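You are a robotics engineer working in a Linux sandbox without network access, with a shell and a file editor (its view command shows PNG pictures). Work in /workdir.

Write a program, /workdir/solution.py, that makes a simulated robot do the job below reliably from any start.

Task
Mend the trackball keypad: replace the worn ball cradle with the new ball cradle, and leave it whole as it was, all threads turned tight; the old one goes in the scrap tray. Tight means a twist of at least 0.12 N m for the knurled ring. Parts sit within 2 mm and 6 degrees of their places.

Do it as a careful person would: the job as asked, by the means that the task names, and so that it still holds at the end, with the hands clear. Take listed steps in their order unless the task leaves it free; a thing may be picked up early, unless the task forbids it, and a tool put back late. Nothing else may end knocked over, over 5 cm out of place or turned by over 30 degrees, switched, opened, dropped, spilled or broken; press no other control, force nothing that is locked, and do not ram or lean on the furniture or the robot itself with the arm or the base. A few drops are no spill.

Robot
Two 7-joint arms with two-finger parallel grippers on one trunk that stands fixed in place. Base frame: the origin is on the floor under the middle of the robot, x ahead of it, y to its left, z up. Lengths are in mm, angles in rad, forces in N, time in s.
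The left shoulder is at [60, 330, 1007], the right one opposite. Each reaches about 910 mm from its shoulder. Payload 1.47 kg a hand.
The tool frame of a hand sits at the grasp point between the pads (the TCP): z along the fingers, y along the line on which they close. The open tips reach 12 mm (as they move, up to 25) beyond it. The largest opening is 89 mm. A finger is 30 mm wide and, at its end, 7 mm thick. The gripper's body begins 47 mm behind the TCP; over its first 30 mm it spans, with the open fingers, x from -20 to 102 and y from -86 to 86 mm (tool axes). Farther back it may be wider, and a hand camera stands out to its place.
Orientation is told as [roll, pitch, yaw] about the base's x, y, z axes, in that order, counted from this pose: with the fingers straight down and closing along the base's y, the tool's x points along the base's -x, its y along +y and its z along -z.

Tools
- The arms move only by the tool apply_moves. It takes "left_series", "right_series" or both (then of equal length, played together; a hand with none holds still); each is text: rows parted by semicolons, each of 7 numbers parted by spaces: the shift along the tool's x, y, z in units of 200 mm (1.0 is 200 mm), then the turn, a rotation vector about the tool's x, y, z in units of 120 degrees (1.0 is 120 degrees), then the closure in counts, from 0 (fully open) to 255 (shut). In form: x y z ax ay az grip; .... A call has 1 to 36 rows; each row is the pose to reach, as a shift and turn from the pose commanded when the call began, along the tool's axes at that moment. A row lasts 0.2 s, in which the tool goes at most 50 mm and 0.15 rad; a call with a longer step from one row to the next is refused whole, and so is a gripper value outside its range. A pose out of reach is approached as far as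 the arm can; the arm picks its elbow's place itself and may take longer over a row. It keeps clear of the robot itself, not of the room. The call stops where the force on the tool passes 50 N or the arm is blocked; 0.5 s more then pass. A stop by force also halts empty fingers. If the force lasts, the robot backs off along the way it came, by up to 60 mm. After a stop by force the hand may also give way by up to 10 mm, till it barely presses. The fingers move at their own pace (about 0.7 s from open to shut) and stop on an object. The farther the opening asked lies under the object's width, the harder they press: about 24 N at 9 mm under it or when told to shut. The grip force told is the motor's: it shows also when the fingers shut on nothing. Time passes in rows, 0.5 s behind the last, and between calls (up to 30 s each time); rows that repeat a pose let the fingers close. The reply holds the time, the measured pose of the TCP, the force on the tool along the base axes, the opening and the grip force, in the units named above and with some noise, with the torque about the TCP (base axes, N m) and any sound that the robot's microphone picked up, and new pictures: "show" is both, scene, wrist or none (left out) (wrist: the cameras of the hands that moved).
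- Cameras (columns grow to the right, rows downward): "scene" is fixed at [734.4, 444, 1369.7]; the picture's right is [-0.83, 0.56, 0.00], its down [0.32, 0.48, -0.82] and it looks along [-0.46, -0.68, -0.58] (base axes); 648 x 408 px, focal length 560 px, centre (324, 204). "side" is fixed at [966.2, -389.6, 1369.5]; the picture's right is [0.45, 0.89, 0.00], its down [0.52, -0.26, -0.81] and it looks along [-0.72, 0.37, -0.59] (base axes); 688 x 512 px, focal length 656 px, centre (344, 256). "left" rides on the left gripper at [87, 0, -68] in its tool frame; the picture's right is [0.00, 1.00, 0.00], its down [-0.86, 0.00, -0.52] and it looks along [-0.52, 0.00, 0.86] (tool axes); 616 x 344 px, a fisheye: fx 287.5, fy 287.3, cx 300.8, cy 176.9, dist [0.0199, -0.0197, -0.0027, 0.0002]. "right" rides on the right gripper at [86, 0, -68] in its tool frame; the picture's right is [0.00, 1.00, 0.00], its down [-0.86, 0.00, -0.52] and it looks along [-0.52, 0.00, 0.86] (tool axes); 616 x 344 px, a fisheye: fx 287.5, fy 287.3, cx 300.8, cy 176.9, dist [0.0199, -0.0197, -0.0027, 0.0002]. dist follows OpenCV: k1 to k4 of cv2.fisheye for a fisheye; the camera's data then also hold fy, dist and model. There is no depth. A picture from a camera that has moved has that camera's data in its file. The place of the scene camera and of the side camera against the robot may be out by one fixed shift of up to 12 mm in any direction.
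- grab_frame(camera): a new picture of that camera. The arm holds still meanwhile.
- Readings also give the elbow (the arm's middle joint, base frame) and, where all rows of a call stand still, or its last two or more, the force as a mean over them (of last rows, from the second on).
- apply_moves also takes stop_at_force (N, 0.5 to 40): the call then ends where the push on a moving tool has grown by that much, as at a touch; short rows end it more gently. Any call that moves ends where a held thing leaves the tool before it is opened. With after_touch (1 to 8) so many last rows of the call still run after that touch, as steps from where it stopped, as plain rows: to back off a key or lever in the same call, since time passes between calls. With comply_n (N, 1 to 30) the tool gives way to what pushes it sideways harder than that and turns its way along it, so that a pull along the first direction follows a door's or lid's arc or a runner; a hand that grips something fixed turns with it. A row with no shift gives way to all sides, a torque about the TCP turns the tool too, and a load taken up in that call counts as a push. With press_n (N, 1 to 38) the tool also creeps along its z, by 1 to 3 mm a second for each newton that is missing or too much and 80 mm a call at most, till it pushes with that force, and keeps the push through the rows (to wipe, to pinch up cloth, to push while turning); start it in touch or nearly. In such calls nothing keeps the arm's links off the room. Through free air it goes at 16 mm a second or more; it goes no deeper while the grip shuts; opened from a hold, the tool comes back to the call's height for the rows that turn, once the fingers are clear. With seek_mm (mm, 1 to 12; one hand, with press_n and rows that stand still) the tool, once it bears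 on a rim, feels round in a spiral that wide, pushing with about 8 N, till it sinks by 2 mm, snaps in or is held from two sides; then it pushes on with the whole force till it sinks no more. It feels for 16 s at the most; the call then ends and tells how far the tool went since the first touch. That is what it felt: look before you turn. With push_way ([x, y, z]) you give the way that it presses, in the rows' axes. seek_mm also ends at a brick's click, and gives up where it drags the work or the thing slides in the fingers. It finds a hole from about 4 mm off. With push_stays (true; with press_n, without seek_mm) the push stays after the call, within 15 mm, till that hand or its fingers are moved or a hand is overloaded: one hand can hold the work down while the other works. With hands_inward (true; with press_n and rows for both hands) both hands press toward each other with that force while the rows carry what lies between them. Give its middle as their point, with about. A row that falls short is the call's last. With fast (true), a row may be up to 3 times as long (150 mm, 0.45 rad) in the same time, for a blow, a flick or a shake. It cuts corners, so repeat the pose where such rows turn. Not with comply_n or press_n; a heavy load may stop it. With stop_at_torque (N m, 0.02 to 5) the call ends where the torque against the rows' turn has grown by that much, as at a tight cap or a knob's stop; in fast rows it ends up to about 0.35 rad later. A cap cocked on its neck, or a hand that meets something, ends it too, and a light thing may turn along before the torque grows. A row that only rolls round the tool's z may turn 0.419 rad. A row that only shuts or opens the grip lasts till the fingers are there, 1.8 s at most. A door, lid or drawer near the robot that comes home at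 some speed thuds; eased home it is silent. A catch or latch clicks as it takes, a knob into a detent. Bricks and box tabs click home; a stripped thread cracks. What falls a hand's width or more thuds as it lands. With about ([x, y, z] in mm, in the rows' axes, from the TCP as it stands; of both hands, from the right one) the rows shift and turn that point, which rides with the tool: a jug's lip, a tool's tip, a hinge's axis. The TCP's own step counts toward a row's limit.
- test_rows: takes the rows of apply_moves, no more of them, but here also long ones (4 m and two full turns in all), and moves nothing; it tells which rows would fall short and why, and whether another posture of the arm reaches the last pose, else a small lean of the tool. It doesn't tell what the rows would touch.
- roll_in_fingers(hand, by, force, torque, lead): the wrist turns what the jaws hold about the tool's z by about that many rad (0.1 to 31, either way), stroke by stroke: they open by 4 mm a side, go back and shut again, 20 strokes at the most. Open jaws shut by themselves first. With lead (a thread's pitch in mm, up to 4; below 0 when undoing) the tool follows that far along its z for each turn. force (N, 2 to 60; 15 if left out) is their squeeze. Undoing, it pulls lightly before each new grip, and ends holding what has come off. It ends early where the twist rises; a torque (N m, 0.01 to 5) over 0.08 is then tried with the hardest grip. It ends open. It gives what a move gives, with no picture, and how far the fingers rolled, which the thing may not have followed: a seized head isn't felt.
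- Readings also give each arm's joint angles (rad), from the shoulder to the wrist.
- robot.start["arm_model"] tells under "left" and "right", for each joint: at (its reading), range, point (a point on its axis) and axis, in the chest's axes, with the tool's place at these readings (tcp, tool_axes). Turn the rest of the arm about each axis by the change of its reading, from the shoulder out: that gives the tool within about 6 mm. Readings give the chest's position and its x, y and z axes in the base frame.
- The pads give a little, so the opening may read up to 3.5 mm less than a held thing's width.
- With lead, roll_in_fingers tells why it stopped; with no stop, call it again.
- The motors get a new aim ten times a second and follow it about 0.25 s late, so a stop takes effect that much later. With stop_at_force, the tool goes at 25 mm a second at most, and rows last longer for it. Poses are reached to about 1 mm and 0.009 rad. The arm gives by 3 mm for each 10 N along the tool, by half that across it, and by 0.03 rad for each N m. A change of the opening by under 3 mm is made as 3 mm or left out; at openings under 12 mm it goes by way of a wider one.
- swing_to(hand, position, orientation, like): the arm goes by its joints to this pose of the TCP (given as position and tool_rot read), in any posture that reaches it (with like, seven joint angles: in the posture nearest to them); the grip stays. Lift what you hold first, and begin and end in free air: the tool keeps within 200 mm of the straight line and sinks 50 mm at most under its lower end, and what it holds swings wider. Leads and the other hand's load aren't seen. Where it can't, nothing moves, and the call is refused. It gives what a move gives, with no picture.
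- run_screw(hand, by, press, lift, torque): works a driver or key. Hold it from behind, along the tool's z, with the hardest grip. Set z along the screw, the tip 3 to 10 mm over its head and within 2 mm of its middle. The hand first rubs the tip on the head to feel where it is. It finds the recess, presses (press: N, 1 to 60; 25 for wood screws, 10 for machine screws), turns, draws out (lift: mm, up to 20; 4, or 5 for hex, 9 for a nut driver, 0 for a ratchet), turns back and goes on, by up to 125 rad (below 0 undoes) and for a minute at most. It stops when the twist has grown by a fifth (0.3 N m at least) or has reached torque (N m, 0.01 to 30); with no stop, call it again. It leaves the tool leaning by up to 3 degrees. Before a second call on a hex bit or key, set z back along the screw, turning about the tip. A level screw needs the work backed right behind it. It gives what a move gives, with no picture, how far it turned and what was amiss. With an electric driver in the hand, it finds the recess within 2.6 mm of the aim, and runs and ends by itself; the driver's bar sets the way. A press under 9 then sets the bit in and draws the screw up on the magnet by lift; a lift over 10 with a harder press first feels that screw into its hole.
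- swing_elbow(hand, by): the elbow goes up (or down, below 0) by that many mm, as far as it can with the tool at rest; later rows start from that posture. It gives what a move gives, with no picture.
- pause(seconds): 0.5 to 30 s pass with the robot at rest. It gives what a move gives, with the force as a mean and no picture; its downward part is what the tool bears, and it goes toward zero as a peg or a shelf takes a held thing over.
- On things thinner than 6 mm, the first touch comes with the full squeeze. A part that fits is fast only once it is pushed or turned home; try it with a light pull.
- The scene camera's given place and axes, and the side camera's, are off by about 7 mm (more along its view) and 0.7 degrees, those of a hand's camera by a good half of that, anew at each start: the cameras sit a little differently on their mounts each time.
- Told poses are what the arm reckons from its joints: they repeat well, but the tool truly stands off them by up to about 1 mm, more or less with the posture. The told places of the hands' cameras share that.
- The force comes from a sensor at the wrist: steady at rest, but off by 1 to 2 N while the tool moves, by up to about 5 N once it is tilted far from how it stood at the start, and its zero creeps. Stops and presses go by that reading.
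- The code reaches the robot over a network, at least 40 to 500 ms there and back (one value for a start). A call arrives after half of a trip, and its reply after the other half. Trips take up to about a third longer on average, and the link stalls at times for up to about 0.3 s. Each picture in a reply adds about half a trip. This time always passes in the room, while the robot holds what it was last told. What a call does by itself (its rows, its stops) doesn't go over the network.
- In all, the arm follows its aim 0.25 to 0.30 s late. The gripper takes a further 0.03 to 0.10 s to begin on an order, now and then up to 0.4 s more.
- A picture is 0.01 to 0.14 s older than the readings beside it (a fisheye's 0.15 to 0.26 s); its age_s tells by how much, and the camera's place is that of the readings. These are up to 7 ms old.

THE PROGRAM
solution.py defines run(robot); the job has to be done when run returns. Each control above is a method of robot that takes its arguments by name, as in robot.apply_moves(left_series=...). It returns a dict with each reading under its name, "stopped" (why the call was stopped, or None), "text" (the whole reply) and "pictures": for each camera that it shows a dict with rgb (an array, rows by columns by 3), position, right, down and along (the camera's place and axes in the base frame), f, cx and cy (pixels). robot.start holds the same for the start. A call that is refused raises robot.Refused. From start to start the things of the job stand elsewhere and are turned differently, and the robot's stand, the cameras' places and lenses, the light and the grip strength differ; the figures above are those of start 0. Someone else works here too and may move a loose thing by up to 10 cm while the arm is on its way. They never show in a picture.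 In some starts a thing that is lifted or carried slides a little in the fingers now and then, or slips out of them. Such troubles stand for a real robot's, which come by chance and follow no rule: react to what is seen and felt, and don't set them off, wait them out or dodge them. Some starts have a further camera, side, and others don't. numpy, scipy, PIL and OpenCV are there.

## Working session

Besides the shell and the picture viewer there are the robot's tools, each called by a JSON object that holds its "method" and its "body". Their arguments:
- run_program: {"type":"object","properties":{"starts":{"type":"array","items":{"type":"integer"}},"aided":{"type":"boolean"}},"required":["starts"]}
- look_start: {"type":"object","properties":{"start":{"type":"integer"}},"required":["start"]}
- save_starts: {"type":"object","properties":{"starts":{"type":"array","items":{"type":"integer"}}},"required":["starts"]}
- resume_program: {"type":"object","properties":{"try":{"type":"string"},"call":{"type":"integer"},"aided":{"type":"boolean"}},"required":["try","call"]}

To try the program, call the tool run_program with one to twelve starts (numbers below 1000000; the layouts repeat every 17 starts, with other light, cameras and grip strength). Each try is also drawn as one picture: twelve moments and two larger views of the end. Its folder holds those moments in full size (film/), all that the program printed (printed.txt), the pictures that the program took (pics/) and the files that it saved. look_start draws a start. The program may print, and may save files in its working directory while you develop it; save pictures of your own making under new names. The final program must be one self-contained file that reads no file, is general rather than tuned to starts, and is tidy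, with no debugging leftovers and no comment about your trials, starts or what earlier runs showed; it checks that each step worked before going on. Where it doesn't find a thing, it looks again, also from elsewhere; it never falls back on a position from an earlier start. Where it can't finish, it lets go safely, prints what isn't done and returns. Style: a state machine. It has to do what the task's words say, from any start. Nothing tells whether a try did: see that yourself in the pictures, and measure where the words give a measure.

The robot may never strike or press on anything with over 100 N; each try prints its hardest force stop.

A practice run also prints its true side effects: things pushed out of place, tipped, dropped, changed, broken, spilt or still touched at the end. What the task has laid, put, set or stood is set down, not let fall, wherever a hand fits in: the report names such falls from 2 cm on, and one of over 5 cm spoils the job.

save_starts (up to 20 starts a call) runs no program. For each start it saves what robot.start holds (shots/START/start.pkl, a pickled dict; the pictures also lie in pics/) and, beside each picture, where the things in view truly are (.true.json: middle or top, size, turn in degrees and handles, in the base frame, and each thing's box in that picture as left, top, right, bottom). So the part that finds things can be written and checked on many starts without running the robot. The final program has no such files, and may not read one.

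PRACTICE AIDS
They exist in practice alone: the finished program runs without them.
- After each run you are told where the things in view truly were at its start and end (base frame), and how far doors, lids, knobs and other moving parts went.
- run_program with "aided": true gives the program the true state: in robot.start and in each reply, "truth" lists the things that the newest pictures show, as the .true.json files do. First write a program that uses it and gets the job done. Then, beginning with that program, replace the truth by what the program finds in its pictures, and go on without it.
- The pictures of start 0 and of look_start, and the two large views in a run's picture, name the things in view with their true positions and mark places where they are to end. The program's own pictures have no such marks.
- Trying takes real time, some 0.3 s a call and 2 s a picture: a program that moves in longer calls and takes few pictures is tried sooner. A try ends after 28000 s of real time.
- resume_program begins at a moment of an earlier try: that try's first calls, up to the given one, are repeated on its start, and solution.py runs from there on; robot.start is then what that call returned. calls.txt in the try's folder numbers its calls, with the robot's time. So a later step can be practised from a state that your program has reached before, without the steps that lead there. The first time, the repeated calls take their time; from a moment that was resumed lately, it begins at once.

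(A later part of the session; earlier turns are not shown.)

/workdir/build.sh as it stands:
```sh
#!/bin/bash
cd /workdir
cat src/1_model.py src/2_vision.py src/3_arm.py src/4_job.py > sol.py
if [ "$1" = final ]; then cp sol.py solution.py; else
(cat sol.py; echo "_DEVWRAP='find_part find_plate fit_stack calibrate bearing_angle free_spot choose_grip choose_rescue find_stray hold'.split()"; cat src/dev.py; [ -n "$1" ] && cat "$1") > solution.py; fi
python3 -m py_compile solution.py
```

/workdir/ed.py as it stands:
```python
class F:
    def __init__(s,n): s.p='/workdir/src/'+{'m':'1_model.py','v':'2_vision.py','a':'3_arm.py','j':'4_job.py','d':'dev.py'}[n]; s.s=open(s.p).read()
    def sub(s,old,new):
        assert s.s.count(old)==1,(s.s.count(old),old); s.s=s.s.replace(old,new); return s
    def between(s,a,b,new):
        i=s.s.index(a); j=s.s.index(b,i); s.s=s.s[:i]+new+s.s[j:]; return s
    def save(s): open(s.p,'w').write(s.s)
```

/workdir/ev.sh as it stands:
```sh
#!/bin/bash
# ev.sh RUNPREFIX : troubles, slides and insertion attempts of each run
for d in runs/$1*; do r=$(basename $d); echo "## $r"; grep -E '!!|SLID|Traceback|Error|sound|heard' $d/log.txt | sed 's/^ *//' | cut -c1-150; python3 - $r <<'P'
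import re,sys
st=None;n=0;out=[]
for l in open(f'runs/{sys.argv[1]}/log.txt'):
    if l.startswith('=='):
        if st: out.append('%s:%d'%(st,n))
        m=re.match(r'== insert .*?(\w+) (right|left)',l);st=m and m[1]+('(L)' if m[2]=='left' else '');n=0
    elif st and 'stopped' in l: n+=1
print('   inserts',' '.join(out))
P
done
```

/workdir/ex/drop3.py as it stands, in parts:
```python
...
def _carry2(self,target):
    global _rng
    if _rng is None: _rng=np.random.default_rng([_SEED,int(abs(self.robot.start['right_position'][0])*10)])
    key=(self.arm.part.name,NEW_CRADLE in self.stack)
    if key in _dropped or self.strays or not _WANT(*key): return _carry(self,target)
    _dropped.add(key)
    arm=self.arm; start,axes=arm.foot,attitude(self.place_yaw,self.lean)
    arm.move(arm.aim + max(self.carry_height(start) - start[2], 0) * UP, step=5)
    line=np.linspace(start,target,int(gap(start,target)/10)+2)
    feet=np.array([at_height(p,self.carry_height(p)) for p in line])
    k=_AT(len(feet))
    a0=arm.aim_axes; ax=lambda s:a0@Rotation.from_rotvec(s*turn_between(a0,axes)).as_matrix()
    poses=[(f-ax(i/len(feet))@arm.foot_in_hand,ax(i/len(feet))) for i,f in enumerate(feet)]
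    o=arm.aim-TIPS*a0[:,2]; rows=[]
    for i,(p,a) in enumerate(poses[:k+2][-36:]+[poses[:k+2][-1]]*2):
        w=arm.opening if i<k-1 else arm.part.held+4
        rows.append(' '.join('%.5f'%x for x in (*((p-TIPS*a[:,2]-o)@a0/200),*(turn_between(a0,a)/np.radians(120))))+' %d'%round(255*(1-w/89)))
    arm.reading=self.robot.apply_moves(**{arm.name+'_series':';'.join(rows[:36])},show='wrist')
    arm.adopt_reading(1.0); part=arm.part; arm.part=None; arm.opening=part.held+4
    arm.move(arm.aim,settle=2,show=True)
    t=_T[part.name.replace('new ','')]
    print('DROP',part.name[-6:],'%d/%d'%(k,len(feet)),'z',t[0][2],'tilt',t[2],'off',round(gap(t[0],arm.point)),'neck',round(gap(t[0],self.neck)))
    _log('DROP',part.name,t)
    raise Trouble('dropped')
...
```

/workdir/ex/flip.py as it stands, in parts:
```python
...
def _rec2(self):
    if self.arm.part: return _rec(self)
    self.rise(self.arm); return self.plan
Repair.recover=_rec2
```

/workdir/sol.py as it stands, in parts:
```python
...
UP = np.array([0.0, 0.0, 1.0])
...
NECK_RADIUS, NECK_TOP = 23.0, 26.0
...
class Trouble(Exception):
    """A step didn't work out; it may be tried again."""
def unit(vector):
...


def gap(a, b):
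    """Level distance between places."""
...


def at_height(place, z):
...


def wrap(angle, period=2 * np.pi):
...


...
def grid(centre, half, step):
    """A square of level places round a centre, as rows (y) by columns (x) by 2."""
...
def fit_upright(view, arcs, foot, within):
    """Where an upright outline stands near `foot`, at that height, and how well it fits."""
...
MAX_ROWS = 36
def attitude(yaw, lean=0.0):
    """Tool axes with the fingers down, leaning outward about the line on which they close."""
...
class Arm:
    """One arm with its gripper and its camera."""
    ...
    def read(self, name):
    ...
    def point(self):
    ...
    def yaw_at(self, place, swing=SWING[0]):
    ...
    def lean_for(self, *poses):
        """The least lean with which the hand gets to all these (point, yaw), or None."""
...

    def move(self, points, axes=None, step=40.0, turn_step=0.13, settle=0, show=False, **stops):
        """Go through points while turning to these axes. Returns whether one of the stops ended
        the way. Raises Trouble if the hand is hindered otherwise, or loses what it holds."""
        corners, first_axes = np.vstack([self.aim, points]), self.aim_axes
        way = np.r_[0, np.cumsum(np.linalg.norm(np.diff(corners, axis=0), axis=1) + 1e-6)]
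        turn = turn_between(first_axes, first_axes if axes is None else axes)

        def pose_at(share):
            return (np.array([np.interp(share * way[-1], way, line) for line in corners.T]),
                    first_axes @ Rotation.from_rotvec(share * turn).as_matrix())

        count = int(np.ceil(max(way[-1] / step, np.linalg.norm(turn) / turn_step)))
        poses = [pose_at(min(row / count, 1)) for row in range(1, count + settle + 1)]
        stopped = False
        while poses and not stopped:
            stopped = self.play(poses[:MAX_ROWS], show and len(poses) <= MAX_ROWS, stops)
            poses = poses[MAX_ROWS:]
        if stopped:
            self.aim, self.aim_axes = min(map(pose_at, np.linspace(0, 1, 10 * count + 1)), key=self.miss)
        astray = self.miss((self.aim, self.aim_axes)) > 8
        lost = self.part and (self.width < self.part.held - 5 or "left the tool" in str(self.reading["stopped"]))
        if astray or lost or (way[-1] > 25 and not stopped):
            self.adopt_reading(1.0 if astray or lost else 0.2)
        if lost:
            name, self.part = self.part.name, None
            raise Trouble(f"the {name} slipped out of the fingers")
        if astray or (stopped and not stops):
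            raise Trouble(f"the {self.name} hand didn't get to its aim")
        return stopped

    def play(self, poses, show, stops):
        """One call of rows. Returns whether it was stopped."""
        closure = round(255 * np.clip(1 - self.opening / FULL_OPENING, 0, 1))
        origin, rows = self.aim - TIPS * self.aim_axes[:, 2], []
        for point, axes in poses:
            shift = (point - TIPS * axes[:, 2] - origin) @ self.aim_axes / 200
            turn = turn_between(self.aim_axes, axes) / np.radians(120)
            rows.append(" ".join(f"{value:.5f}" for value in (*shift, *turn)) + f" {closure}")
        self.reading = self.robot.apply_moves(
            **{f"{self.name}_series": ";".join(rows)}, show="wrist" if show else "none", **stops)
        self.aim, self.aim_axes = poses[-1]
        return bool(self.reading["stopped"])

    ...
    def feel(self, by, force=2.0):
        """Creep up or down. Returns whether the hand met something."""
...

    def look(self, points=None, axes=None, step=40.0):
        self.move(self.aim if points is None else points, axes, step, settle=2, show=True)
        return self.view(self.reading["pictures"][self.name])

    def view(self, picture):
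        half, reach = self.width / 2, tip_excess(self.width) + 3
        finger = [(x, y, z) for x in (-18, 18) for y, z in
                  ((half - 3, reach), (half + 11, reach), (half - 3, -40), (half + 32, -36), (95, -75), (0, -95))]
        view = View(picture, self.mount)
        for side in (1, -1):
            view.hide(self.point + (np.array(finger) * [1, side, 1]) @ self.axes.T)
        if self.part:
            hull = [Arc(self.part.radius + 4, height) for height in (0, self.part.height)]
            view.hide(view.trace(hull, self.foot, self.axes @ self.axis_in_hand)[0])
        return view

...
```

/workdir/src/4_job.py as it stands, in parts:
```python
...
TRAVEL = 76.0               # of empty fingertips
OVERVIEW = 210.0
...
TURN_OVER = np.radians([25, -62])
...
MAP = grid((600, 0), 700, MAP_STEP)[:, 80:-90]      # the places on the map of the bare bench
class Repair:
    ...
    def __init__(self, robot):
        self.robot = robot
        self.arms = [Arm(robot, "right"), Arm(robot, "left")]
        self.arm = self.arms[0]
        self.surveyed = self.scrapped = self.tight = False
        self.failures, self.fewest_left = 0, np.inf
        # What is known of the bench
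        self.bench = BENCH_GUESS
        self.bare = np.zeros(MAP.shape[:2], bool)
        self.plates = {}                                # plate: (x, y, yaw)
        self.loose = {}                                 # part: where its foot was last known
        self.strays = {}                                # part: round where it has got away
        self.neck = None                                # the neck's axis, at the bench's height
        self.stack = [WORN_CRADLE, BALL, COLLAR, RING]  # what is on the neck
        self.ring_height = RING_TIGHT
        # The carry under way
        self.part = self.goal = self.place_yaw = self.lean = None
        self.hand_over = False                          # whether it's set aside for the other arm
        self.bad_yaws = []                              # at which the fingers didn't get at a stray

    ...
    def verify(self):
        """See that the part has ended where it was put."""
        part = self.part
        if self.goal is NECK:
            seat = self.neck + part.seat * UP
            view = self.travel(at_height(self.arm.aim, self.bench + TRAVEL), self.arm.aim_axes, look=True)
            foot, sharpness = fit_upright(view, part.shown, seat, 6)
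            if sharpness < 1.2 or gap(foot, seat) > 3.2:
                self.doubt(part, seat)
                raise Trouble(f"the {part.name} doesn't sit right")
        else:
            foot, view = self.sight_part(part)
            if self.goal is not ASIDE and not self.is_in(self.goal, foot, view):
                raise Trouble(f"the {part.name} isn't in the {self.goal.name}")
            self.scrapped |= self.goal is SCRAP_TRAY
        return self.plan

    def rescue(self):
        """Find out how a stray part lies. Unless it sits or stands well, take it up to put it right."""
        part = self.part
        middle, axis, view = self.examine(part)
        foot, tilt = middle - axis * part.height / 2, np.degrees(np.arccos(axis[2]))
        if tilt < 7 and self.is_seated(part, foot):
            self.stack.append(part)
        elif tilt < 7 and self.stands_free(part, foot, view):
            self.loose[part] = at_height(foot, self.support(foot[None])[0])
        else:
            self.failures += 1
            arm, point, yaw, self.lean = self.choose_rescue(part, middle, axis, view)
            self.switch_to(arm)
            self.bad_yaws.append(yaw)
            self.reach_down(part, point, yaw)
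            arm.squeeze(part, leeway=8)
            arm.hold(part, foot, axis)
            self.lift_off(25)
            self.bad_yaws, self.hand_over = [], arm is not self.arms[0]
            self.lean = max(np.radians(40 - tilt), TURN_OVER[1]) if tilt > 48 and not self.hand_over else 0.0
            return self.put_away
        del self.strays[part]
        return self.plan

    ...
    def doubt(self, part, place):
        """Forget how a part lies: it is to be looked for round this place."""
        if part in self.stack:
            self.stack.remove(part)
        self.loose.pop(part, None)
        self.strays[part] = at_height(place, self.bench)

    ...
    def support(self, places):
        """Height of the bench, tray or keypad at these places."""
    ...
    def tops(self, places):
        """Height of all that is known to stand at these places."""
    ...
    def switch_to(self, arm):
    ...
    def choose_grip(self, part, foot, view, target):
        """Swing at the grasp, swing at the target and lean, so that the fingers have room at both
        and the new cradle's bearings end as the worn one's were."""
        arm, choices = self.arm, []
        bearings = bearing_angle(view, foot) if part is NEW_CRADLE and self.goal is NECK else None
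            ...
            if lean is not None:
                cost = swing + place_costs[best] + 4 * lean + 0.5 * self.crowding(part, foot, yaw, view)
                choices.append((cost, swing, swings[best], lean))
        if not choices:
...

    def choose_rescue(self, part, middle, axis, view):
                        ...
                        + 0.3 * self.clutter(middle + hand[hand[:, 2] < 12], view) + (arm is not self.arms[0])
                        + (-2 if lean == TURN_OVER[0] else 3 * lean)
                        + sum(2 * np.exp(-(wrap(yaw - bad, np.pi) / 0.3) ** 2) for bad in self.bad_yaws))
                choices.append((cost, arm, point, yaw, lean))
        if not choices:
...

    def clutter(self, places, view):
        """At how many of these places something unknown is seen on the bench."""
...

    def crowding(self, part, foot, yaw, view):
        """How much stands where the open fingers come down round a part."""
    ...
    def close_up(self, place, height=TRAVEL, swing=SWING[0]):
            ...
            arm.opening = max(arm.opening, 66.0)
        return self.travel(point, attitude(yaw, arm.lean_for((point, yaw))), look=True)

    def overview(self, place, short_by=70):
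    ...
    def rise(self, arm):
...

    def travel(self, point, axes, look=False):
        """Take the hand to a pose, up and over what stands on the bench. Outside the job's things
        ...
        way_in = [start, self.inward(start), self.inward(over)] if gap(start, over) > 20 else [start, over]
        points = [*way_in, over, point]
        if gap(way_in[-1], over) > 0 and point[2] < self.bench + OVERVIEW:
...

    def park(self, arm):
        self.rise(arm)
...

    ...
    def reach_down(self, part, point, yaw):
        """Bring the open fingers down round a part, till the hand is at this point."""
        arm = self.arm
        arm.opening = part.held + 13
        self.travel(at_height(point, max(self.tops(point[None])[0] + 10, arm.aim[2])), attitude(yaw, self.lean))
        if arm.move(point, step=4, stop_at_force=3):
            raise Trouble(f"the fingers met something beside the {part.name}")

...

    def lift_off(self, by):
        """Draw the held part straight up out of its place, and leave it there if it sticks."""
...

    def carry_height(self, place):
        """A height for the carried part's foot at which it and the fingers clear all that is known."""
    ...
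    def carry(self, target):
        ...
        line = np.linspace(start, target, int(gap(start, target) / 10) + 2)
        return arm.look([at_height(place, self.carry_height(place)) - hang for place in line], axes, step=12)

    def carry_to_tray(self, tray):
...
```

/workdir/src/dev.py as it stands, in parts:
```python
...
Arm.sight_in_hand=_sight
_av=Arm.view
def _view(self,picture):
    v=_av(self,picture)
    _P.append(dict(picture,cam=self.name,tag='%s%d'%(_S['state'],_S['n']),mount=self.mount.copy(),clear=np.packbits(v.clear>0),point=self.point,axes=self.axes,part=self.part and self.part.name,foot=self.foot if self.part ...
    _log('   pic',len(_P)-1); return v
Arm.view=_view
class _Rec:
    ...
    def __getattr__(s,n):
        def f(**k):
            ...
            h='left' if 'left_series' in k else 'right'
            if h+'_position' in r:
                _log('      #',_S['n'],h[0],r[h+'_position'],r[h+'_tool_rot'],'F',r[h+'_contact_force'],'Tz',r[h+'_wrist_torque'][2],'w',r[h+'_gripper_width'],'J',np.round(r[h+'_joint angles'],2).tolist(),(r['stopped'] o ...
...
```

```bash
cd /workdir && cat > e1.py <<'E'
from ed import F
a=F('a')
a.sub("settle=0, show=False, **stops):","settle=0, **stops):")
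a.sub("stopped = self.play(poses[:MAX_ROWS], show and len(poses) <= MAX_ROWS, stops)","stopped = self.play(poses[:MAX_ROWS], stops)")
a.sub("def play(self, poses, show, stops):","def play(self, poses, stops):")
a.sub('''        self.reading = self.robot.apply_moves(
            **{f"{self.name}_series": ";".join(rows)}, show="wrist" if show else "none", **stops)
''','''        self.reading = self.robot.apply_moves(**{f"{self.name}_series": ";".join(rows)}, show="none", **stops)
''')
a.between('''    def look(self, points=None''','''        half, reach = self.width / 2''','''    def look(self):
        """A view from where the hand is. Pictures lag behind the readings, so it comes to rest first."""
        self.reading = self.robot.pause(seconds=0.5)
        picture = self.robot.grab_frame(camera=self.name)["pictures"][self.name]
''')
a.save()
j=F('j')
j.sub('''            view = self.travel(at_height(self.arm.aim, self.bench + TRAVEL), self.arm.aim_axes, look=True)
            foot, sharpness = fit_upright(view, part.shown, seat, 6)
''','''            self.rise(self.arm)
            foot, sharpness = fit_upright(self.arm.look(), part.shown, seat, 6)
''')
j.sub('''        return self.travel(point, attitude(yaw, arm.lean_for((point, yaw))), look=True)
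''','''        self.travel(point, attitude(yaw, arm.lean_for((point, yaw))))
        return arm.look()
''')
j.sub("def travel(self, point, axes, look=False):","def travel(self, point, axes):")
j.between('''        points = [*way_in, over, point]''','''    def park(self, arm):''','''        if gap(way_in[-1], over) == 0 or point[2] >= self.bench + OVERVIEW:
            arm.move([*way_in, over, point], axes)
            return
        arm.move(way_in, axes)
        if arm.move([over, point], step=5, stop_at_force=3.5):
            arm.move(way_in[-1], step=10)
            raise Trouble("the hand met something beyond the job's things")

''')
j.sub('''        return arm.look([at_height(place, self.carry_height(place)) - hang for place in line], axes, step=12)
''','''        arm.move([at_height(place, self.carry_height(place)) - hang for place in line], axes, step=12)
        return arm.look()
''')
# failed yaws
j.sub("self.bad_yaws = []                              # at which the fingers didn't get at a stray","self.tried_yaws = []                            # at which the fingers haven't got at the part")
j.sub('''            self.bad_yaws.append(yaw)
''','')
j.sub("self.bad_yaws, self.hand_over = [], arm is not self.arms[0]","self.hand_over = arm is not self.arms[0]")
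j.sub('''                        + (-2 if lean == TURN_OVER[0] else 3 * lean)
                        + sum(2 * np.exp(-(wrap(yaw - bad, np.pi) / 0.3) ** 2) for bad in self.bad_yaws))
''','''                        + (-2 if lean == TURN_OVER[0] else 3 * lean) + self.staleness(yaw))
''')
j.sub('''                cost = swing + place_costs[best] + 4 * lean + 0.5 * self.crowding(part, foot, yaw, view)
''','''                cost = (swing + place_costs[best] + 4 * lean + self.staleness(yaw)
                        + 0.5 * self.crowding(part, foot, yaw, view))
''')
j.sub('''    def clutter(self, places, view):''','''    def staleness(self, yaw):
        """A cost for taking a part as has been tried in vain."""
        return sum(2 * np.exp(-(wrap(yaw - tried, np.pi) / 0.4) ** 2) for tried in self.tried_yaws)

    def clutter(self, places, view):''')
j.sub('''        arm.opening = part.held + 13
''','''        arm.opening = part.held + 13
        self.tried_yaws.append(yaw)
''')
j.sub('''        self.loose.pop(part, None)
        if arm.move(arm.aim + by * UP''','''        if self.loose.pop(part, None) is not None:
            self.bare[(gap(MAP, arm.foot) < part.radius + 20) & (self.support(MAP) == self.bench)] = True
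        self.tried_yaws = []
        if arm.move(arm.aim + by * UP''')
# drag
j.sub('''            self.switch_to(arm)
            self.reach_down(part, point, yaw)
''','''            self.switch_to(arm)
            if tilt < 10 and point[2] > foot[2] + part.height - 3:
                self.drag(part, foot, view)
                return self.plan
            self.reach_down(part, point, yaw)
''')
j.sub('''    def lift_off(self, by):''','''    def drag(self, part, foot, view):
        """Draw a hemmed-in part to where it has more room, with the shut fingers in its hollow."""
        arm, disc = self.arm, grid((0, 0), part.radius + 20, 4).reshape(-1, 2)
        weights = np.maximum(part.radius + 20 - gap(disc, (0, 0)), 0)

        def tightness(place):
            places = place + disc
            return weights @ (self.tops(places) > foot[2] + 4) + self.clutter(places, view) + gap(place, foot)

        way = at_height(min(grid(foot, 30, 6).reshape(-1, 2), key=tightness) - foot[:2], 0)
        top, yaw = foot + part.height * UP, arm.yaw_at(foot)
        arm.opening = 0.0
        self.travel(top + 15 * UP, attitude(yaw, arm.lean_for((top, yaw)) or 0.0))
        arm.feel(-20)
        arm.move(arm.aim + UP)
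        arm.move(arm.aim + way + 5 * unit(way), step=3, stop_at_force=3)
        self.rise(arm)
        self.strays[part] = foot + way

    def lift_off(self, by):''')
j.save()
d=F('d')
d.between("_av=Arm.view","    _P.append","""_av=Arm.look
def _view(self):
    v=_av(self); picture=v.picture
""").sub("Arm.view=_view","Arm.look=_view").sub("if h+'_position' in r:","if h+'_position' in r and n!='pause':").save()
for f in ('drop','drop2','drop3'):
    s=open(f'ex/{f}.py').read().replace("arm.move(arm.aim,settle=2,show=True)","arm.move(arm.aim,settle=2); arm.look()"); open(f'ex/{f}.py','w').write(s)
E
python3 e1.py; ./build.sh ex/drop3.py; grep -n "look(\|bad_yaws" src/*.py; sed -n '/def rescue/,/def put_away/p' src/4_job.py
```

```text
src/3_arm.py:193:    def look(self):
src/4_job.py:199:            foot, sharpness = fit_upright(self.arm.look(), part.shown, seat, 6)
src/4_job.py:524:        return arm.look()
src/4_job.py:756:        return arm.look()
    def rescue(self):
        """Find out how a stray part lies. Unless it sits or stands well, take it up to put it right."""
        part = self.part
        middle, axis, view = self.examine(part)
        foot, tilt = middle - axis * part.height / 2, np.degrees(np.arccos(axis[2]))
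        if tilt < 7 and self.is_seated(part, foot):
            self.stack.append(part)
        elif tilt < 7 and self.stands_free(part, foot, view):
            self.loose[part] = at_height(foot, self.support(foot[None])[0])
        else:
            self.failures += 1
            arm, point, yaw, self.lean = self.choose_rescue(part, middle, axis, view)
            self.switch_to(arm)
            if tilt < 10 and point[2] > foot[2] + part.height - 3:
                self.drag(part, foot, view)
                return self.plan
            self.reach_down(part, point, yaw)
            arm.squeeze(part, leeway=8)
            arm.hold(part, foot, axis)
            self.lift_off(25)
            self.hand_over = arm is not self.arms[0]
            self.lean = max(np.radians(40 - tilt), TURN_OVER[1]) if tilt > 48 and not self.hand_over else 0.0
            return self.put_away
        del self.strays[part]
        return self.plan

    def put_away(self):
```

```bash
cd /workdir && cat > e1.py <<'E'
from ed import F
j=F('j')
j.sub('''        stack_top = max([NECK_TOP] + [part.seat + part.height for part in self.stack])
        heights[gap(places, self.neck) < NECK_RADIUS] = self.bench + stack_top
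        for part, foot in self.loose.items():
            heights[gap(places, foot) < part.radius] = foot[2] + part.height
        return heights
''','''        heights[gap(places, self.neck) < NECK_RADIUS] = self.bench + NECK_TOP
        for part, foot in [*self.loose.items(), *((part, self.neck + part.seat * UP) for part in self.stack)]:
            heights = np.maximum(heights, (gap(places, foot) < part.radius) * (foot[2] + part.height))
        return heights
''')
j.sub("if tilt < 10 and point[2] > foot[2] + part.height - 3:","if tilt < 10 and foot[2] < min(self.bench + 8, point[2] + 3 - part.height):")
j.save()
E
python3 e1.py; ./build.sh ex/drop3.py
```

```text
(no output)
```

{"method": "run_program", "body": {"starts": [37,41,43,44], "aided": true}}

```text
start 37: the program ran to its end; ended at 880 s after 547 calls; force stops 0; side effects: none; picture: runs/025_start37/film.png
truly, at the start (base frame, mm): trackball keypad middle [643.0, -25.0, 814.0], turned -91.0 degrees; ball cradle middle [683.0, -288.0, 808.0], turned 39.0 degrees; tracking ball middle [630.0, -85.0, 844.0], turned -91.0 degrees; ball collar middle [630.0, -85.0, 838.0], turned -91.0 degrees; knurled ring middle [630.0, -85.0, 825.0], turned -91.0 degrees; scrap tray inside top [585.0, 155.0, 804.0], turned -90.0 degrees; scrap tray middle [585.0, 155.0, 809.0], turned -90.0 degrees; electric screwdriver middle [645.0, 257.0, 808.0], turned -10.0 degrees; dummy spring middle [585.0, -395.0, 814.0], turned -90.0 degrees; parts dish middle [680.0, -195.0, 809.0], turned -90.0 degrees; water jug middle [650.0, 440.0, 884.0], turned 90.0 degrees; giant switch housing middle [585.0, -475.0, 812.0], turned -87.0 degrees; switch opener lever middle [851.0, -40.0, 1016.0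], turned to 60.0 degrees (shut 60.0, open 0.0); contact leaf middle [685.0, -431.0, 819.0], turned -90.0 degrees
truly, at the end (base frame, mm): trackball keypad middle [643.0, -26.0, 814.0], turned -92.0 degrees; ball cradle middle [629.0, -85.0, 830.0], turned 28.0 degrees; tracking ball middle [629.0, -85.0, 844.0], turned -92.0 degrees; ball collar middle [629.0, -85.0, 838.0], turned -99.0 degrees; knurled ring middle [629.0, -85.0, 825.0], turned 60.0 degrees; worn ball cradle middle [587.0, 155.0, 812.0], turned -102.0 degrees; scrap tray inside top [585.0, 155.0, 804.0], turned -90.0 degrees; giant switch housing middle [585.0, -475.0, 812.0], turned -87.0 degrees; dummy spring middle [585.0, -395.0, 814.0], turned -90.0 degrees; water jug middle [650.0, 440.0, 884.0], turned 90.0 degrees
truly, parts that move: switch opener lever turns from 60 (shut) to 0 (open) degrees: 60 at the start, 60 to 60 on the way, 60 at the end
DROP cradle 20/28 z 808.0 tilt 0 off 15 neck 70
insert: dropped
DROP collar 16/20 z 821.0 tilt 24 off 36 neck 55
insert: dropped
DROP d ring 4/12 z 807.0 tilt 0 off 29 neck 87
insert: dropped
fetch: the fingers met something beside the knurled ring
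fetch: the fingers met something beside the knurled ring
The ring is tight at 0.20 N m.
The keypad is mended, and the worn cradle is in the scrap tray.

start 41: the program ran to its end; ended at 683 s after 426 calls; force stops 0; side effects: none; picture: runs/025_start41/film.png
truly, at the start (base frame, mm): trackball keypad middle [508.0, 66.0, 814.0], turned -85.0 degrees; ball cradle middle [479.0, -117.0, 808.0], turned -33.0 degrees; tracking ball middle [501.0, 5.0, 844.0], turned -85.0 degrees; ball collar middle [501.0, 5.0, 838.0], turned -85.0 degrees; knurled ring middle [501.0, 5.0, 825.0], turned -85.0 degrees; scrap tray inside top [485.0, 255.0, 804.0], turned -90.0 degrees; scrap tray middle [485.0, 255.0, 809.0], turned -90.0 degrees; parts dish middle [580.0, -95.0, 809.0], turned -90.0 degrees; dummy spring middle [485.0, -295.0, 814.0], turned -90.0 degrees; electric screwdriver middle [545.0, 357.0, 808.0], turned -10.0 degrees; switch opener lever middle [751.0, 60.0, 1016.0], turned to 60.0 degrees (shut 60.0, open 0.0); giant switch housing middle [485.0, -375.0, 812.0], turned -87.0 degrees; contact leaf middle [585.0, -331.0, 819.0], turned -90.0 degrees
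truly, at the end (base frame, mm): trackball keypad middle [508.0, 66.0, 814.0], turned -85.0 degrees; ball cradle middle [501.0, 6.0, 830.0], turned -85.0 degrees; tracking ball middle [501.0, 6.0, 844.0], turned -95.0 degrees; ball collar middle [501.0, 6.0, 838.0], turned -85.0 degrees; knurled ring middle [511.0, -64.0, 807.0], turned 104.0 degrees; worn ball cradle middle [485.0, 255.0, 812.0], turned -69.0 degrees; scrap tray inside top [485.0, 255.0, 804.0], turned -90.0 degrees; water jug middle [550.0, 540.0, 884.0], turned 90.0 degrees; giant switch housing middle [485.0, -375.0, 812.0], turned -87.0 degrees; lamp plinth middle [540.0, -490.0, 810.0], turned -90.0 degrees; dummy spring middle [485.0, -295.0, 814.0], turned -90.0 degrees; electric screwdriver middle [545.0, 357.0, 808.0], turned -10.0 degrees; light module middle [585.0, -381.0, 819.0], turned -90.0 degrees; scrap tray middle [485.0, 255.0, 809.0], turned -90.0 degrees; contact leaf middle [585.0, -331.0, 819.0], turned -90.0 degrees; slotted holder middle [585.0, -355.0, 806.0], turned -90.0 degrees
truly, parts that move: switch opener lever turns from 60 (shut) to 0 (open) degrees: 60 at the start, 60 to 60 on the way, 60 at the end
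DROP cradle 3/14 z 808.0 tilt 0 off 36 neck 121
insert: dropped
DROP collar 3/27 z 812.0 tilt 0 off 22 neck 237
insert: dropped
DROP d ring 16/22 z 807.0 tilt 0 off 32 neck 71
insert: dropped
rescue: the fingers met something beside the knurled ring
rescue: the fingers met something beside the knurled ring
rescue: the fingers met something beside the knurled ring
rescue: the fingers met something beside the knurled ring
rescue: the fingers met something beside the knurled ring
rescue: the fingers met something beside the knurled ring
Not done: the knurled ring to the keypad's neck.
Not done: tightening the ring.

start 43: the program ran to its end; ended at 787 s after 474 calls; force stops 0; side effects: none; picture: runs/025_start43/film.png
truly, at the start (base frame, mm): trackball keypad middle [549.0, 80.0, 814.0], turned -95.0 degrees; ball cradle middle [436.0, 25.0, 808.0], turned 98.0 degrees; tracking ball middle [532.0, 22.0, 844.0], turned -95.0 degrees; ball collar middle [532.0, 22.0, 838.0], turned -95.0 degrees; knurled ring middle [532.0, 22.0, 825.0], turned -95.0 degrees; scrap tray inside top [435.0, 255.0, 804.0], turned -90.0 degrees; scrap tray middle [435.0, 255.0, 809.0], turned -90.0 degrees; electric screwdriver middle [495.0, 357.0, 808.0], turned -10.0 degrees; parts dish middle [530.0, -95.0, 809.0], turned -90.0 degrees; water jug middle [500.0, 540.0, 884.0], turned 90.0 degrees; switch opener lever middle [701.0, 60.0, 1016.0], turned to 60.0 degrees (shut 60.0, open 0.0); dummy spring middle [435.0, -295.0, 814.0], turned -90.0 degrees; contact leaf middle [535.0, -331.0, 819.0], turned -90.0 degrees; keyboard switch middle [670.0, -159.0, 812.0], turned -84.0 degrees; giant switch housing middle [435.0, -375.0, 812.0], turned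 -87.0 degrees; keyboard switch middle [671.0, -195.0, 812.0], turned -89.0 degrees
truly, at the end (base frame, mm): trackball keypad middle [550.0, 79.0, 814.0], turned -94.0 degrees; ball cradle middle [533.0, 20.0, 830.0], turned -96.0 degrees; tracking ball middle [533.0, 20.0, 844.0], turned -106.0 degrees; ball collar middle [533.0, 20.0, 838.0], turned -96.0 degrees; knurled ring middle [534.0, 20.0, 825.0], turned 0.0 degrees; worn ball cradle middle [432.0, 255.0, 812.0], turned -116.0 degrees; scrap tray inside top [435.0, 255.0, 804.0], turned -90.0 degrees; water jug middle [500.0, 540.0, 884.0], turned 90.0 degrees; giant switch housing middle [435.0, -375.0, 812.0], turned -87.0 degrees; lamp plinth middle [490.0, -490.0, 810.0], turned -90.0 degrees; electric screwdriver middle [495.0, 357.0, 808.0], turned -10.0 degrees; dummy spring middle [435.0, -295.0, 814.0], turned -90.0 degrees; light module middle [535.0, -381.0, 819.0], turned -90.0 degrees; contact leaf middle [535.0, -331.0, 819.0], turned -90.0 degrees; scrap tray middle [435.0, 255.0, 809.0], turned -90.0 degrees; slotted holder middle [535.0, -355.0, 806.0], turned -90.0 degrees
truly, parts that move: switch opener lever turns from 60 (shut) to 0 (open) degrees: 60 at the start, 60 to 60 on the way, 60 at the end
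DROP cradle 10/11 z 834.0 tilt 0 off 15 neck 15
insert: dropped
DROP collar 3/14 z 812.0 tilt 0 off 28 neck 118
insert: dropped
DROP d ring 10/14 z 820.0 tilt 30 off 37 neck 56
insert: dropped
The ring is tight at 0.22 N m.
The keypad is mended, and the worn cradle is in the scrap tray.

start 44: the program ran to its end; ended at 1150 s after 583 calls; force stops 0; side effects: track collar on the floor; picture: runs/025_start44/film.png
truly, at the start (base frame, mm): trackball keypad middle [502.0, 42.0, 814.0], turned -67.0 degrees; ball cradle middle [435.0, -131.0, 808.0], turned 167.0 degrees; tracking ball middle [514.0, -18.0, 844.0], turned -67.0 degrees; ball collar middle [514.0, -18.0, 838.0], turned -67.0 degrees; knurled ring middle [514.0, -18.0, 825.0], turned -67.0 degrees; scrap tray inside top [435.0, 205.0, 804.0], turned -90.0 degrees; scrap tray middle [435.0, 205.0, 809.0], turned -90.0 degrees; parts dish middle [530.0, -145.0, 809.0], turned -90.0 degrees; switch opener lever middle [701.0, 10.0, 1016.0], turned to 60.0 degrees (shut 60.0, open 0.0); dummy spring middle [435.0, -345.0, 814.0], turned -90.0 degrees; electric screwdriver middle [495.0, 307.0, 808.0], turned -10.0 degrees; contact leaf middle [535.0, -381.0, 819.0], turned -90.0 degrees; keyboard switch middle [670.0, -209.0, 812.0], turned -84.0 degrees; giant switch housing middle [435.0, -425.0, 812.0], turned -87.0 degrees; keyboard switch middle [671.0, -245.0, 812.0], turned -89.0 degrees; water jug middle [500.0, 490.0, 884.0], turned 90.0 degrees
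truly, at the end (base frame, mm): 
truly, parts that move: switch opener lever turns from 60 (shut) to 0 (open) degrees: 60 at the start, 60 to 60 on the way, 60 at the end
DROP cradle 10/15 z 818.0 tilt 41 off 26 neck 56
insert: dropped
DROP collar 9/13 z 20.0 tilt 154 off 123 neck 135
insert: dropped
rescue: the ball collar isn't to be seen
rescue: the ball collar isn't to be seen
rescue: the ball collar isn't to be seen
Not done: the ball collar to the keypad's neck.
Not done: the knurled ring to the keypad's neck.
Not done: tightening the ring.
```

```bash
cd /workdir; awk '/DROP knurled/{n++} n>=1' runs/025_start41/log.txt | grep -E "choose_rescue|find_stray|TRUE|!!|stopped| w [0-4]" | sed 's/^ *//; s/, /,/g; s/ J \[[^]]*\]//' | cut -c1-150 | head -24; echo; awk '/DROP knurled/{n++} n>=1' runs/025_start37/log.txt | grep -E "choose_|free_spot|!!|stopped" | sed 's/^ *//; s/, /,/g; s/ J \[[^]]*\]//' | cut -c1-150 | head -12; grep free_spot runs/025_start37/log.txt; grep calibrate runs/025*/log.txt | cut -c1-170; ./ev.sh 025 | grep -v "!!"
```

```text
!! TROUBLE dropped call 350
find_stray .. knurled ring [506.62,-32.27,800.14] 90 support -> ([512.09,-63.95,806.73] [-0.05,0.01,1.0])
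choose_rescue knurled ring [512.09,-63.95,806.73] [-0.05,0.01,1.0] -> (. [512.09,-63.95,807.14] -1.62 0.00)
TRUE parts dish [581.0,-95.0,809.0] -90.0 0
# 362 r [512.9,-63.4,837.3] [0.002,0.002,-1.611] F [-0.1,0.1,0.9] Tz -0.01 w 66.4 stopped in row 26: F 
!! TROUBLE the fingers met something beside the knurled ring call 362
find_stray .. knurled ring [512.09,-63.95,800.14] 90 support -> ([511.92,-64.06,807.05] [-0.04,0.01,1.0])
choose_rescue knurled ring [511.92,-64.06,807.05] [-0.04,0.01,1.0] -> (. [510.7,-56.15,807.14] -1.42 0.00)
TRUE parts dish [581.0,-94.0,809.0] -90.0 0
# 374 r [510.8,-55.7,837.6] [-0.002,0.0,-1.416] F [-0.2,0.2,1.4] Tz -0.02 w 66.4 stopped in row 26: F 
!! TROUBLE the fingers met something beside the knurled ring call 374
find_stray .. knurled ring [511.92,-64.06,800.14] 90 support -> ([511.75,-63.99,807.07] [-0.04,-0.02,1.0])
choose_rescue knurled ring [511.75,-63.99,807.07] [-0.04,-0.02,1.0] -> (. [512.13,-56.0,807.14] -1.62 0.00)
TRUE parts dish [582.0,-94.0,809.0] -90.0 0
# 386 r [512.3,-56.1,837.3] [0.001,0.002,-1.616] F [0.0,0.3,1.2] Tz 0.0 w 66.4 stopped in row 26: F 
!! TROUBLE the fingers met something beside the knurled ring call 386
find_stray .. knurled ring [511.75,-63.99,800.14] 90 support -> ([511.91,-64.11,807.06] [-0.06,-0.01,1.0])
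choose_rescue knurled ring [511.91,-64.11,807.06] [-0.06,-0.01,1.0] -> (. [510.69,-56.2,807.14] -1.42 0.00)
# 398 r [510.4,-56.0,837.5] [-0.002,0.0,-1.414] F [-0.1,0.3,1.1] Tz -0.01 w 66.4 stopped in row 26: F 
!! TROUBLE the fingers met something beside the knurled ring call 398
find_stray .. knurled ring [511.91,-64.11,800.14] 90 support -> ([511.93,-64.25,806.63] [-0.05,-0.01,1.0])
choose_rescue knurled ring [511.93,-64.25,806.63] [-0.05,-0.01,1.0] -> (. [510.72,-56.35,807.14] -1.42 0.00)
# 410 r [511.3,-55.6,837.4] [0.002,0.002,-1.414] F [-0.3,-0.2,2.0] Tz -0.02 w 66.4 stopped in row 26: F 
!! TROUBLE the fingers met something beside the knurled ring call 410

!! TROUBLE dropped call 392
choose_grip knurled ring [586.0,-161.47,799.72] [629.05,-85.32,799.72] -> (0.25 0.25 0.00)
# 414 r [585.7,-161.3,833.8] [0.004,0.002,0.058] F [-0.1,-0.1,0.6] Tz 0.04 w 66.2 stopped in row 12: F 
!! TROUBLE the fingers met something beside the knurled ring call 414
choose_grip knurled ring [585.94,-161.39,799.72] [628.97,-85.56,799.72] -> (0.75 0.25 0.00)
# 427 r [585.3,-161.4,834.7] [-0.003,-0.003,-0.434] F [0.1,0.4,0.7] Tz 0.03 w 66.2 stopped in row 12: F 
!! TROUBLE the fingers met something beside the knurled ring call 427
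choose_rescue knurled ring [584.96,-161.5,806.82] [-0.02,-0.0,1.0] -> (. [584.96,-161.5,802.72] -1.94 0.00)
free_spot [584.46,-161.35,825.12] (.) False -> [576.0,-176.0,799.72]
# 448 r [576.3,-175.6,825.5] [0.0,-0.002,-1.573] F [0.3,0.6,0.3] Tz 0.04 w 54.7 stopped in row 12: F 
choose_grip knurled ring [576.43,-175.55,799.72] [628.67,-85.59,799.72] -> (0.25 0.25 0.00)
# 481 r [630.1,-85.2,848.0] [-0.002,-0.004,0.157] F [0.4,0.4,-0.6] Tz 0.04 w 54.7 stopped in row 10: F 
   free_spot [647.27, -5.66, 800.0] (.) False -> [584.0, -180.0, 800.0]
   free_spot [629.17, -85.63, 854.52] (.) False -> [576.0, -176.0, 799.72]
   free_spot [628.98, -85.38, 840.32] (.) False -> [596.0, -272.0, 799.72]
   free_spot [617.01, -155.29, 823.55] (.) False -> [640.0, -360.0, 799.72]
   free_spot [614.41, -136.42, 833.55] (.) False -> [592.0, -268.0, 799.72]
   free_spot [584.46, -161.35, 825.12] (.) False -> [576.0, -176.0, 799.72]
runs/025_start37/log.txt:   calibrate .. .. [633.18, -83.09, 799.72] -> ([0.87, -0.54, -3.93, 0.0, 0.0, -0.0] [629.33, -84.79, 799.72] 0.21)
runs/025_start41/log.txt:   calibrate .. .. [504.98, 4.58, 800.14] -> ([1.8, 1.81, 10.96, -0.0, 0.0, -0.01] [502.48, 5.43, 800.14] 0.29)
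runs/025_start43/log.txt:   calibrate .. .. [529.99, 26.38, 800.35] -> ([-2.97, 4.12, 3.58, -0.0, -0.0, 0.0] [533.02, 21.08, 800.35] 0.38)
runs/025_start44/log.txt:   calibrate .. .. [517.3, -10.42, 800.34] -> ([-3.71, -2.08, 2.46, -0.01, 0.0, 0.01] [514.51, -17.66, 800.34] 0.32)
runs/025_start44/log.txt:   calibrate .. .. [513.1, -18.29, 800.34] -> ([0.9, 3.59, 2.12, -0.0, 0.01, -0.0] [514.51, -17.33, 800.34] 0.31)
## 025_start37
   inserts cradle:0 cradle:1 ball:1 collar:0 collar:1 ring:0 ring:1
## 025_start41
   inserts cradle:0 cradle:1 ball:1 collar:0 collar:1 ring:0
## 025_start43
   inserts cradle:0 cradle:1 ball:1 collar:0 collar:1 ring:0 ring:1
## 025_start44
INHAND tracking ball [-1.21, 0.59, -2.97] tilt 0.0 SLID
# 297 r [496.4, -10.3, 898.2] [0.002, 0.002, 0.398] F [0.3, 0.0, 0.1] Tz 0.0 w 46.0 J [0.18, 0.34, 0.5, 1.85, -0.19, 1.0, -2.78]  ['heard: thud']
   inserts cradle:0 cradle:1 ball:1 collar:0
```

```bash
cd /workdir && awk '/== tighten/{n++} n>=1' runs/025_start43/log.txt | grep -E "TRUE trackball|^      #|neck" | sed 's/^ *//; s/, /,/g; s/ J \[[^]]*\]//' | cut -c1-120 | tail -42; grep "TRUE trackball" runs/025_start43/log.txt; grep free_spot runs/025_start44/log.txt
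```

```text
# 439 r [533.3,20.3,848.1] [0.0,-0.003,-0.916] F [0.3,-1.0,-0.2] Tz -0.01 w 54.8  
neck [533.31,20.2,800.35]
# 440 r [533.3,20.3,848.1] [0.0,-0.003,-0.916] F [0.3,-0.9,0.0] Tz 0.0 w 65.1  
# 441 r [533.8,20.7,848.2] [-0.002,0.002,0.389] F [0.3,-0.5,0.1] Tz -0.01 w 65.1  
# 442 r [533.2,19.9,848.3] [-0.002,0.002,0.387] F [-0.8,-2.7,0.3] Tz 0.0 w 54.4  
neck [533.54,19.63,800.35]
# 443 r [533.3,20.2,847.8] [-0.003,-0.003,-0.913] F [-1.9,0.2,0.0] Tz 0.03 w 54.4  
neck [533.45,19.56,800.35]
# 444 r [533.9,19.9,848.0] [-0.003,-0.003,-0.913] F [0.4,-0.6,0.4] Tz -0.01 w 64.9  
# 445 r [533.5,19.2,848.3] [0.0,-0.002,0.389] F [0.4,-0.7,0.0] Tz 0.0 w 64.9  
# 446 r [532.9,19.8,848.4] [0.002,-0.002,0.387] F [0.1,-0.5,0.3] Tz 0.0 w 54.4  
neck [533.29,19.93,800.35]
# 447 r [533.0,20.3,848.0] [0.002,0.0,-0.911] F [0.7,-0.5,0.0] Tz 0.0 w 54.4  
neck [533.36,19.98,800.35]
# 448 r [533.0,20.2,848.0] [0.002,0.0,-0.911] F [0.6,-0.9,0.0] Tz -0.01 w 64.0  
# 449 r [533.8,20.4,848.7] [-0.002,-0.005,0.387] F [0.7,-0.8,0.0] Tz -0.01 w 64.0  
# 450 r [532.8,19.9,848.4] [-0.002,-0.004,0.386] F [-0.9,-2.4,0.4] Tz 0.01 w 54.8  
neck [533.43,19.8,800.35]
# 451 r [532.9,20.4,848.0] [-0.002,-0.001,-0.913] F [-2.5,0.2,0.1] Tz 0.02 w 54.8  
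neck [533.13,19.57,800.35]
# 452 r [533.8,20.1,847.8] [-0.002,-0.001,-0.913] F [0.2,-0.8,0.0] Tz -0.01 w 64.5  
# 453 r [533.4,19.3,848.4] [0.002,0.002,0.391] F [0.5,-1.0,0.1] Tz -0.01 w 64.5  
# 454 r [532.9,20.0,848.6] [0.003,0.002,0.391] F [-0.3,0.3,0.9] Tz 0.01 w 54.4  
neck [532.9,20.14,800.35]
# 455 r [532.8,20.2,848.3] [0.002,0.002,-0.48] F [0.2,-0.1,0.6] Tz -0.15 w 54.4 stopped in row 11: the torque grew by th
neck [532.92,20.19,800.35]
# 456 r [532.8,20.2,848.3] [0.002,0.002,-0.471] F [0.3,-0.6,0.2] Tz 0.0 w 64.0  
# 457 r [533.3,20.8,848.2] [0.002,-0.002,0.394] F [0.6,-0.8,0.3] Tz 0.0 w 64.0  
# 458 r [533.2,19.9,849.4] [0.0,-0.002,0.391] F [1.0,-3.0,1.1] Tz -0.01 w 54.0  
neck [533.25,19.41,800.35]
# 459 r [533.2,19.9,849.4] [0.0,-0.002,0.367] F [1.6,-3.2,1.6] Tz 0.15 w 54.0  
# 460 r [533.2,20.0,849.4] [0.0,-0.002,0.335] F [0.3,-4.7,2.7] Tz 0.16 w 54.0  
# 461 r [533.2,19.9,849.4] [0.0,-0.002,0.305] F [2.2,-3.0,1.7] Tz 0.17 w 54.0  
# 462 r [533.2,20.0,849.4] [0.0,-0.004,0.276] F [2.2,-3.5,1.8] Tz 0.19 w 54.0  
# 463 r [533.1,20.0,849.4] [0.0,-0.004,0.248] F [2.5,-3.3,1.7] Tz 0.21 w 54.0  
# 464 r [533.2,20.0,849.4] [0.0,-0.002,0.215] F [1.9,-3.2,2.0] Tz 0.22 w 54.0  
# 465 r [532.8,20.6,848.3] [0.001,0.0,0.211] F [0.3,-0.7,0.0] Tz 0.0 w 63.6  
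# 466 r [533.0,20.1,901.1] [0.001,-0.002,0.211] F [0.6,-0.7,0.3] Tz -0.01 w 66.4  
# 467 r [533.2,19.6,900.2] [0.002,0.0,0.386] F [0.6,-0.8,0.3] Tz 0.0 w 66.4  
# 470 r [432.0,254.6,875.3] [0.004,0.003,0.756] F [0.6,-0.4,-0.3] Tz 0.0 w 66.4  
# 473 r [432.1,254.2,900.4] [0.005,0.002,0.756] F [0.6,-1.0,0.3] Tz 0.0 w 66.4  
# 474 r [309.6,-471.2,1123.0] [0.005,0.004,-0.758] F [0.6,-0.7,0.5] Tz -0.01 w 66.4  
      TRUE trackball keypad [549.0, 80.0, 814.0] -95.0 0
      TRUE trackball keypad [549.0, 79.0, 814.0] -95.0 0
      TRUE trackball keypad [550.0, 79.0, 814.0] -94.0 0
   free_spot [515.8, -13.42, 800.0] (.) False -> [416.0, -40.0, 800.0]
   free_spot [514.29, -18.11, 854.64] (.) False -> [420.0, -48.0, 800.34]
   free_spot [515.05, -17.55, 840.64] (.) False -> [404.0, 28.0, 800.34]
   free_spot [485.29, -61.03, 837.55] (.) False -> [432.0, -140.0, 800.34]
```

```bash
cd /workdir && wc -l src/*.py && cat build.sh
```

```text
  159 src/1_model.py
  309 src/2_vision.py
  235 src/3_arm.py
  824 src/4_job.py
   67 src/dev.py
 1594 total
#!/bin/bash
cd /workdir
cat src/1_model.py src/2_vision.py src/3_arm.py src/4_job.py > sol.py
if [ "$1" = final ]; then cp sol.py solution.py; else
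(cat sol.py; echo "_DEVWRAP='find_part find_plate fit_stack calibrate bearing_angle free_spot choose_grip choose_rescue find_stray hold'.split()"; cat src/dev.py; [ -n "$1" ] && cat "$1") > solution.py; fi
python3 -m py_compile solution.py
```

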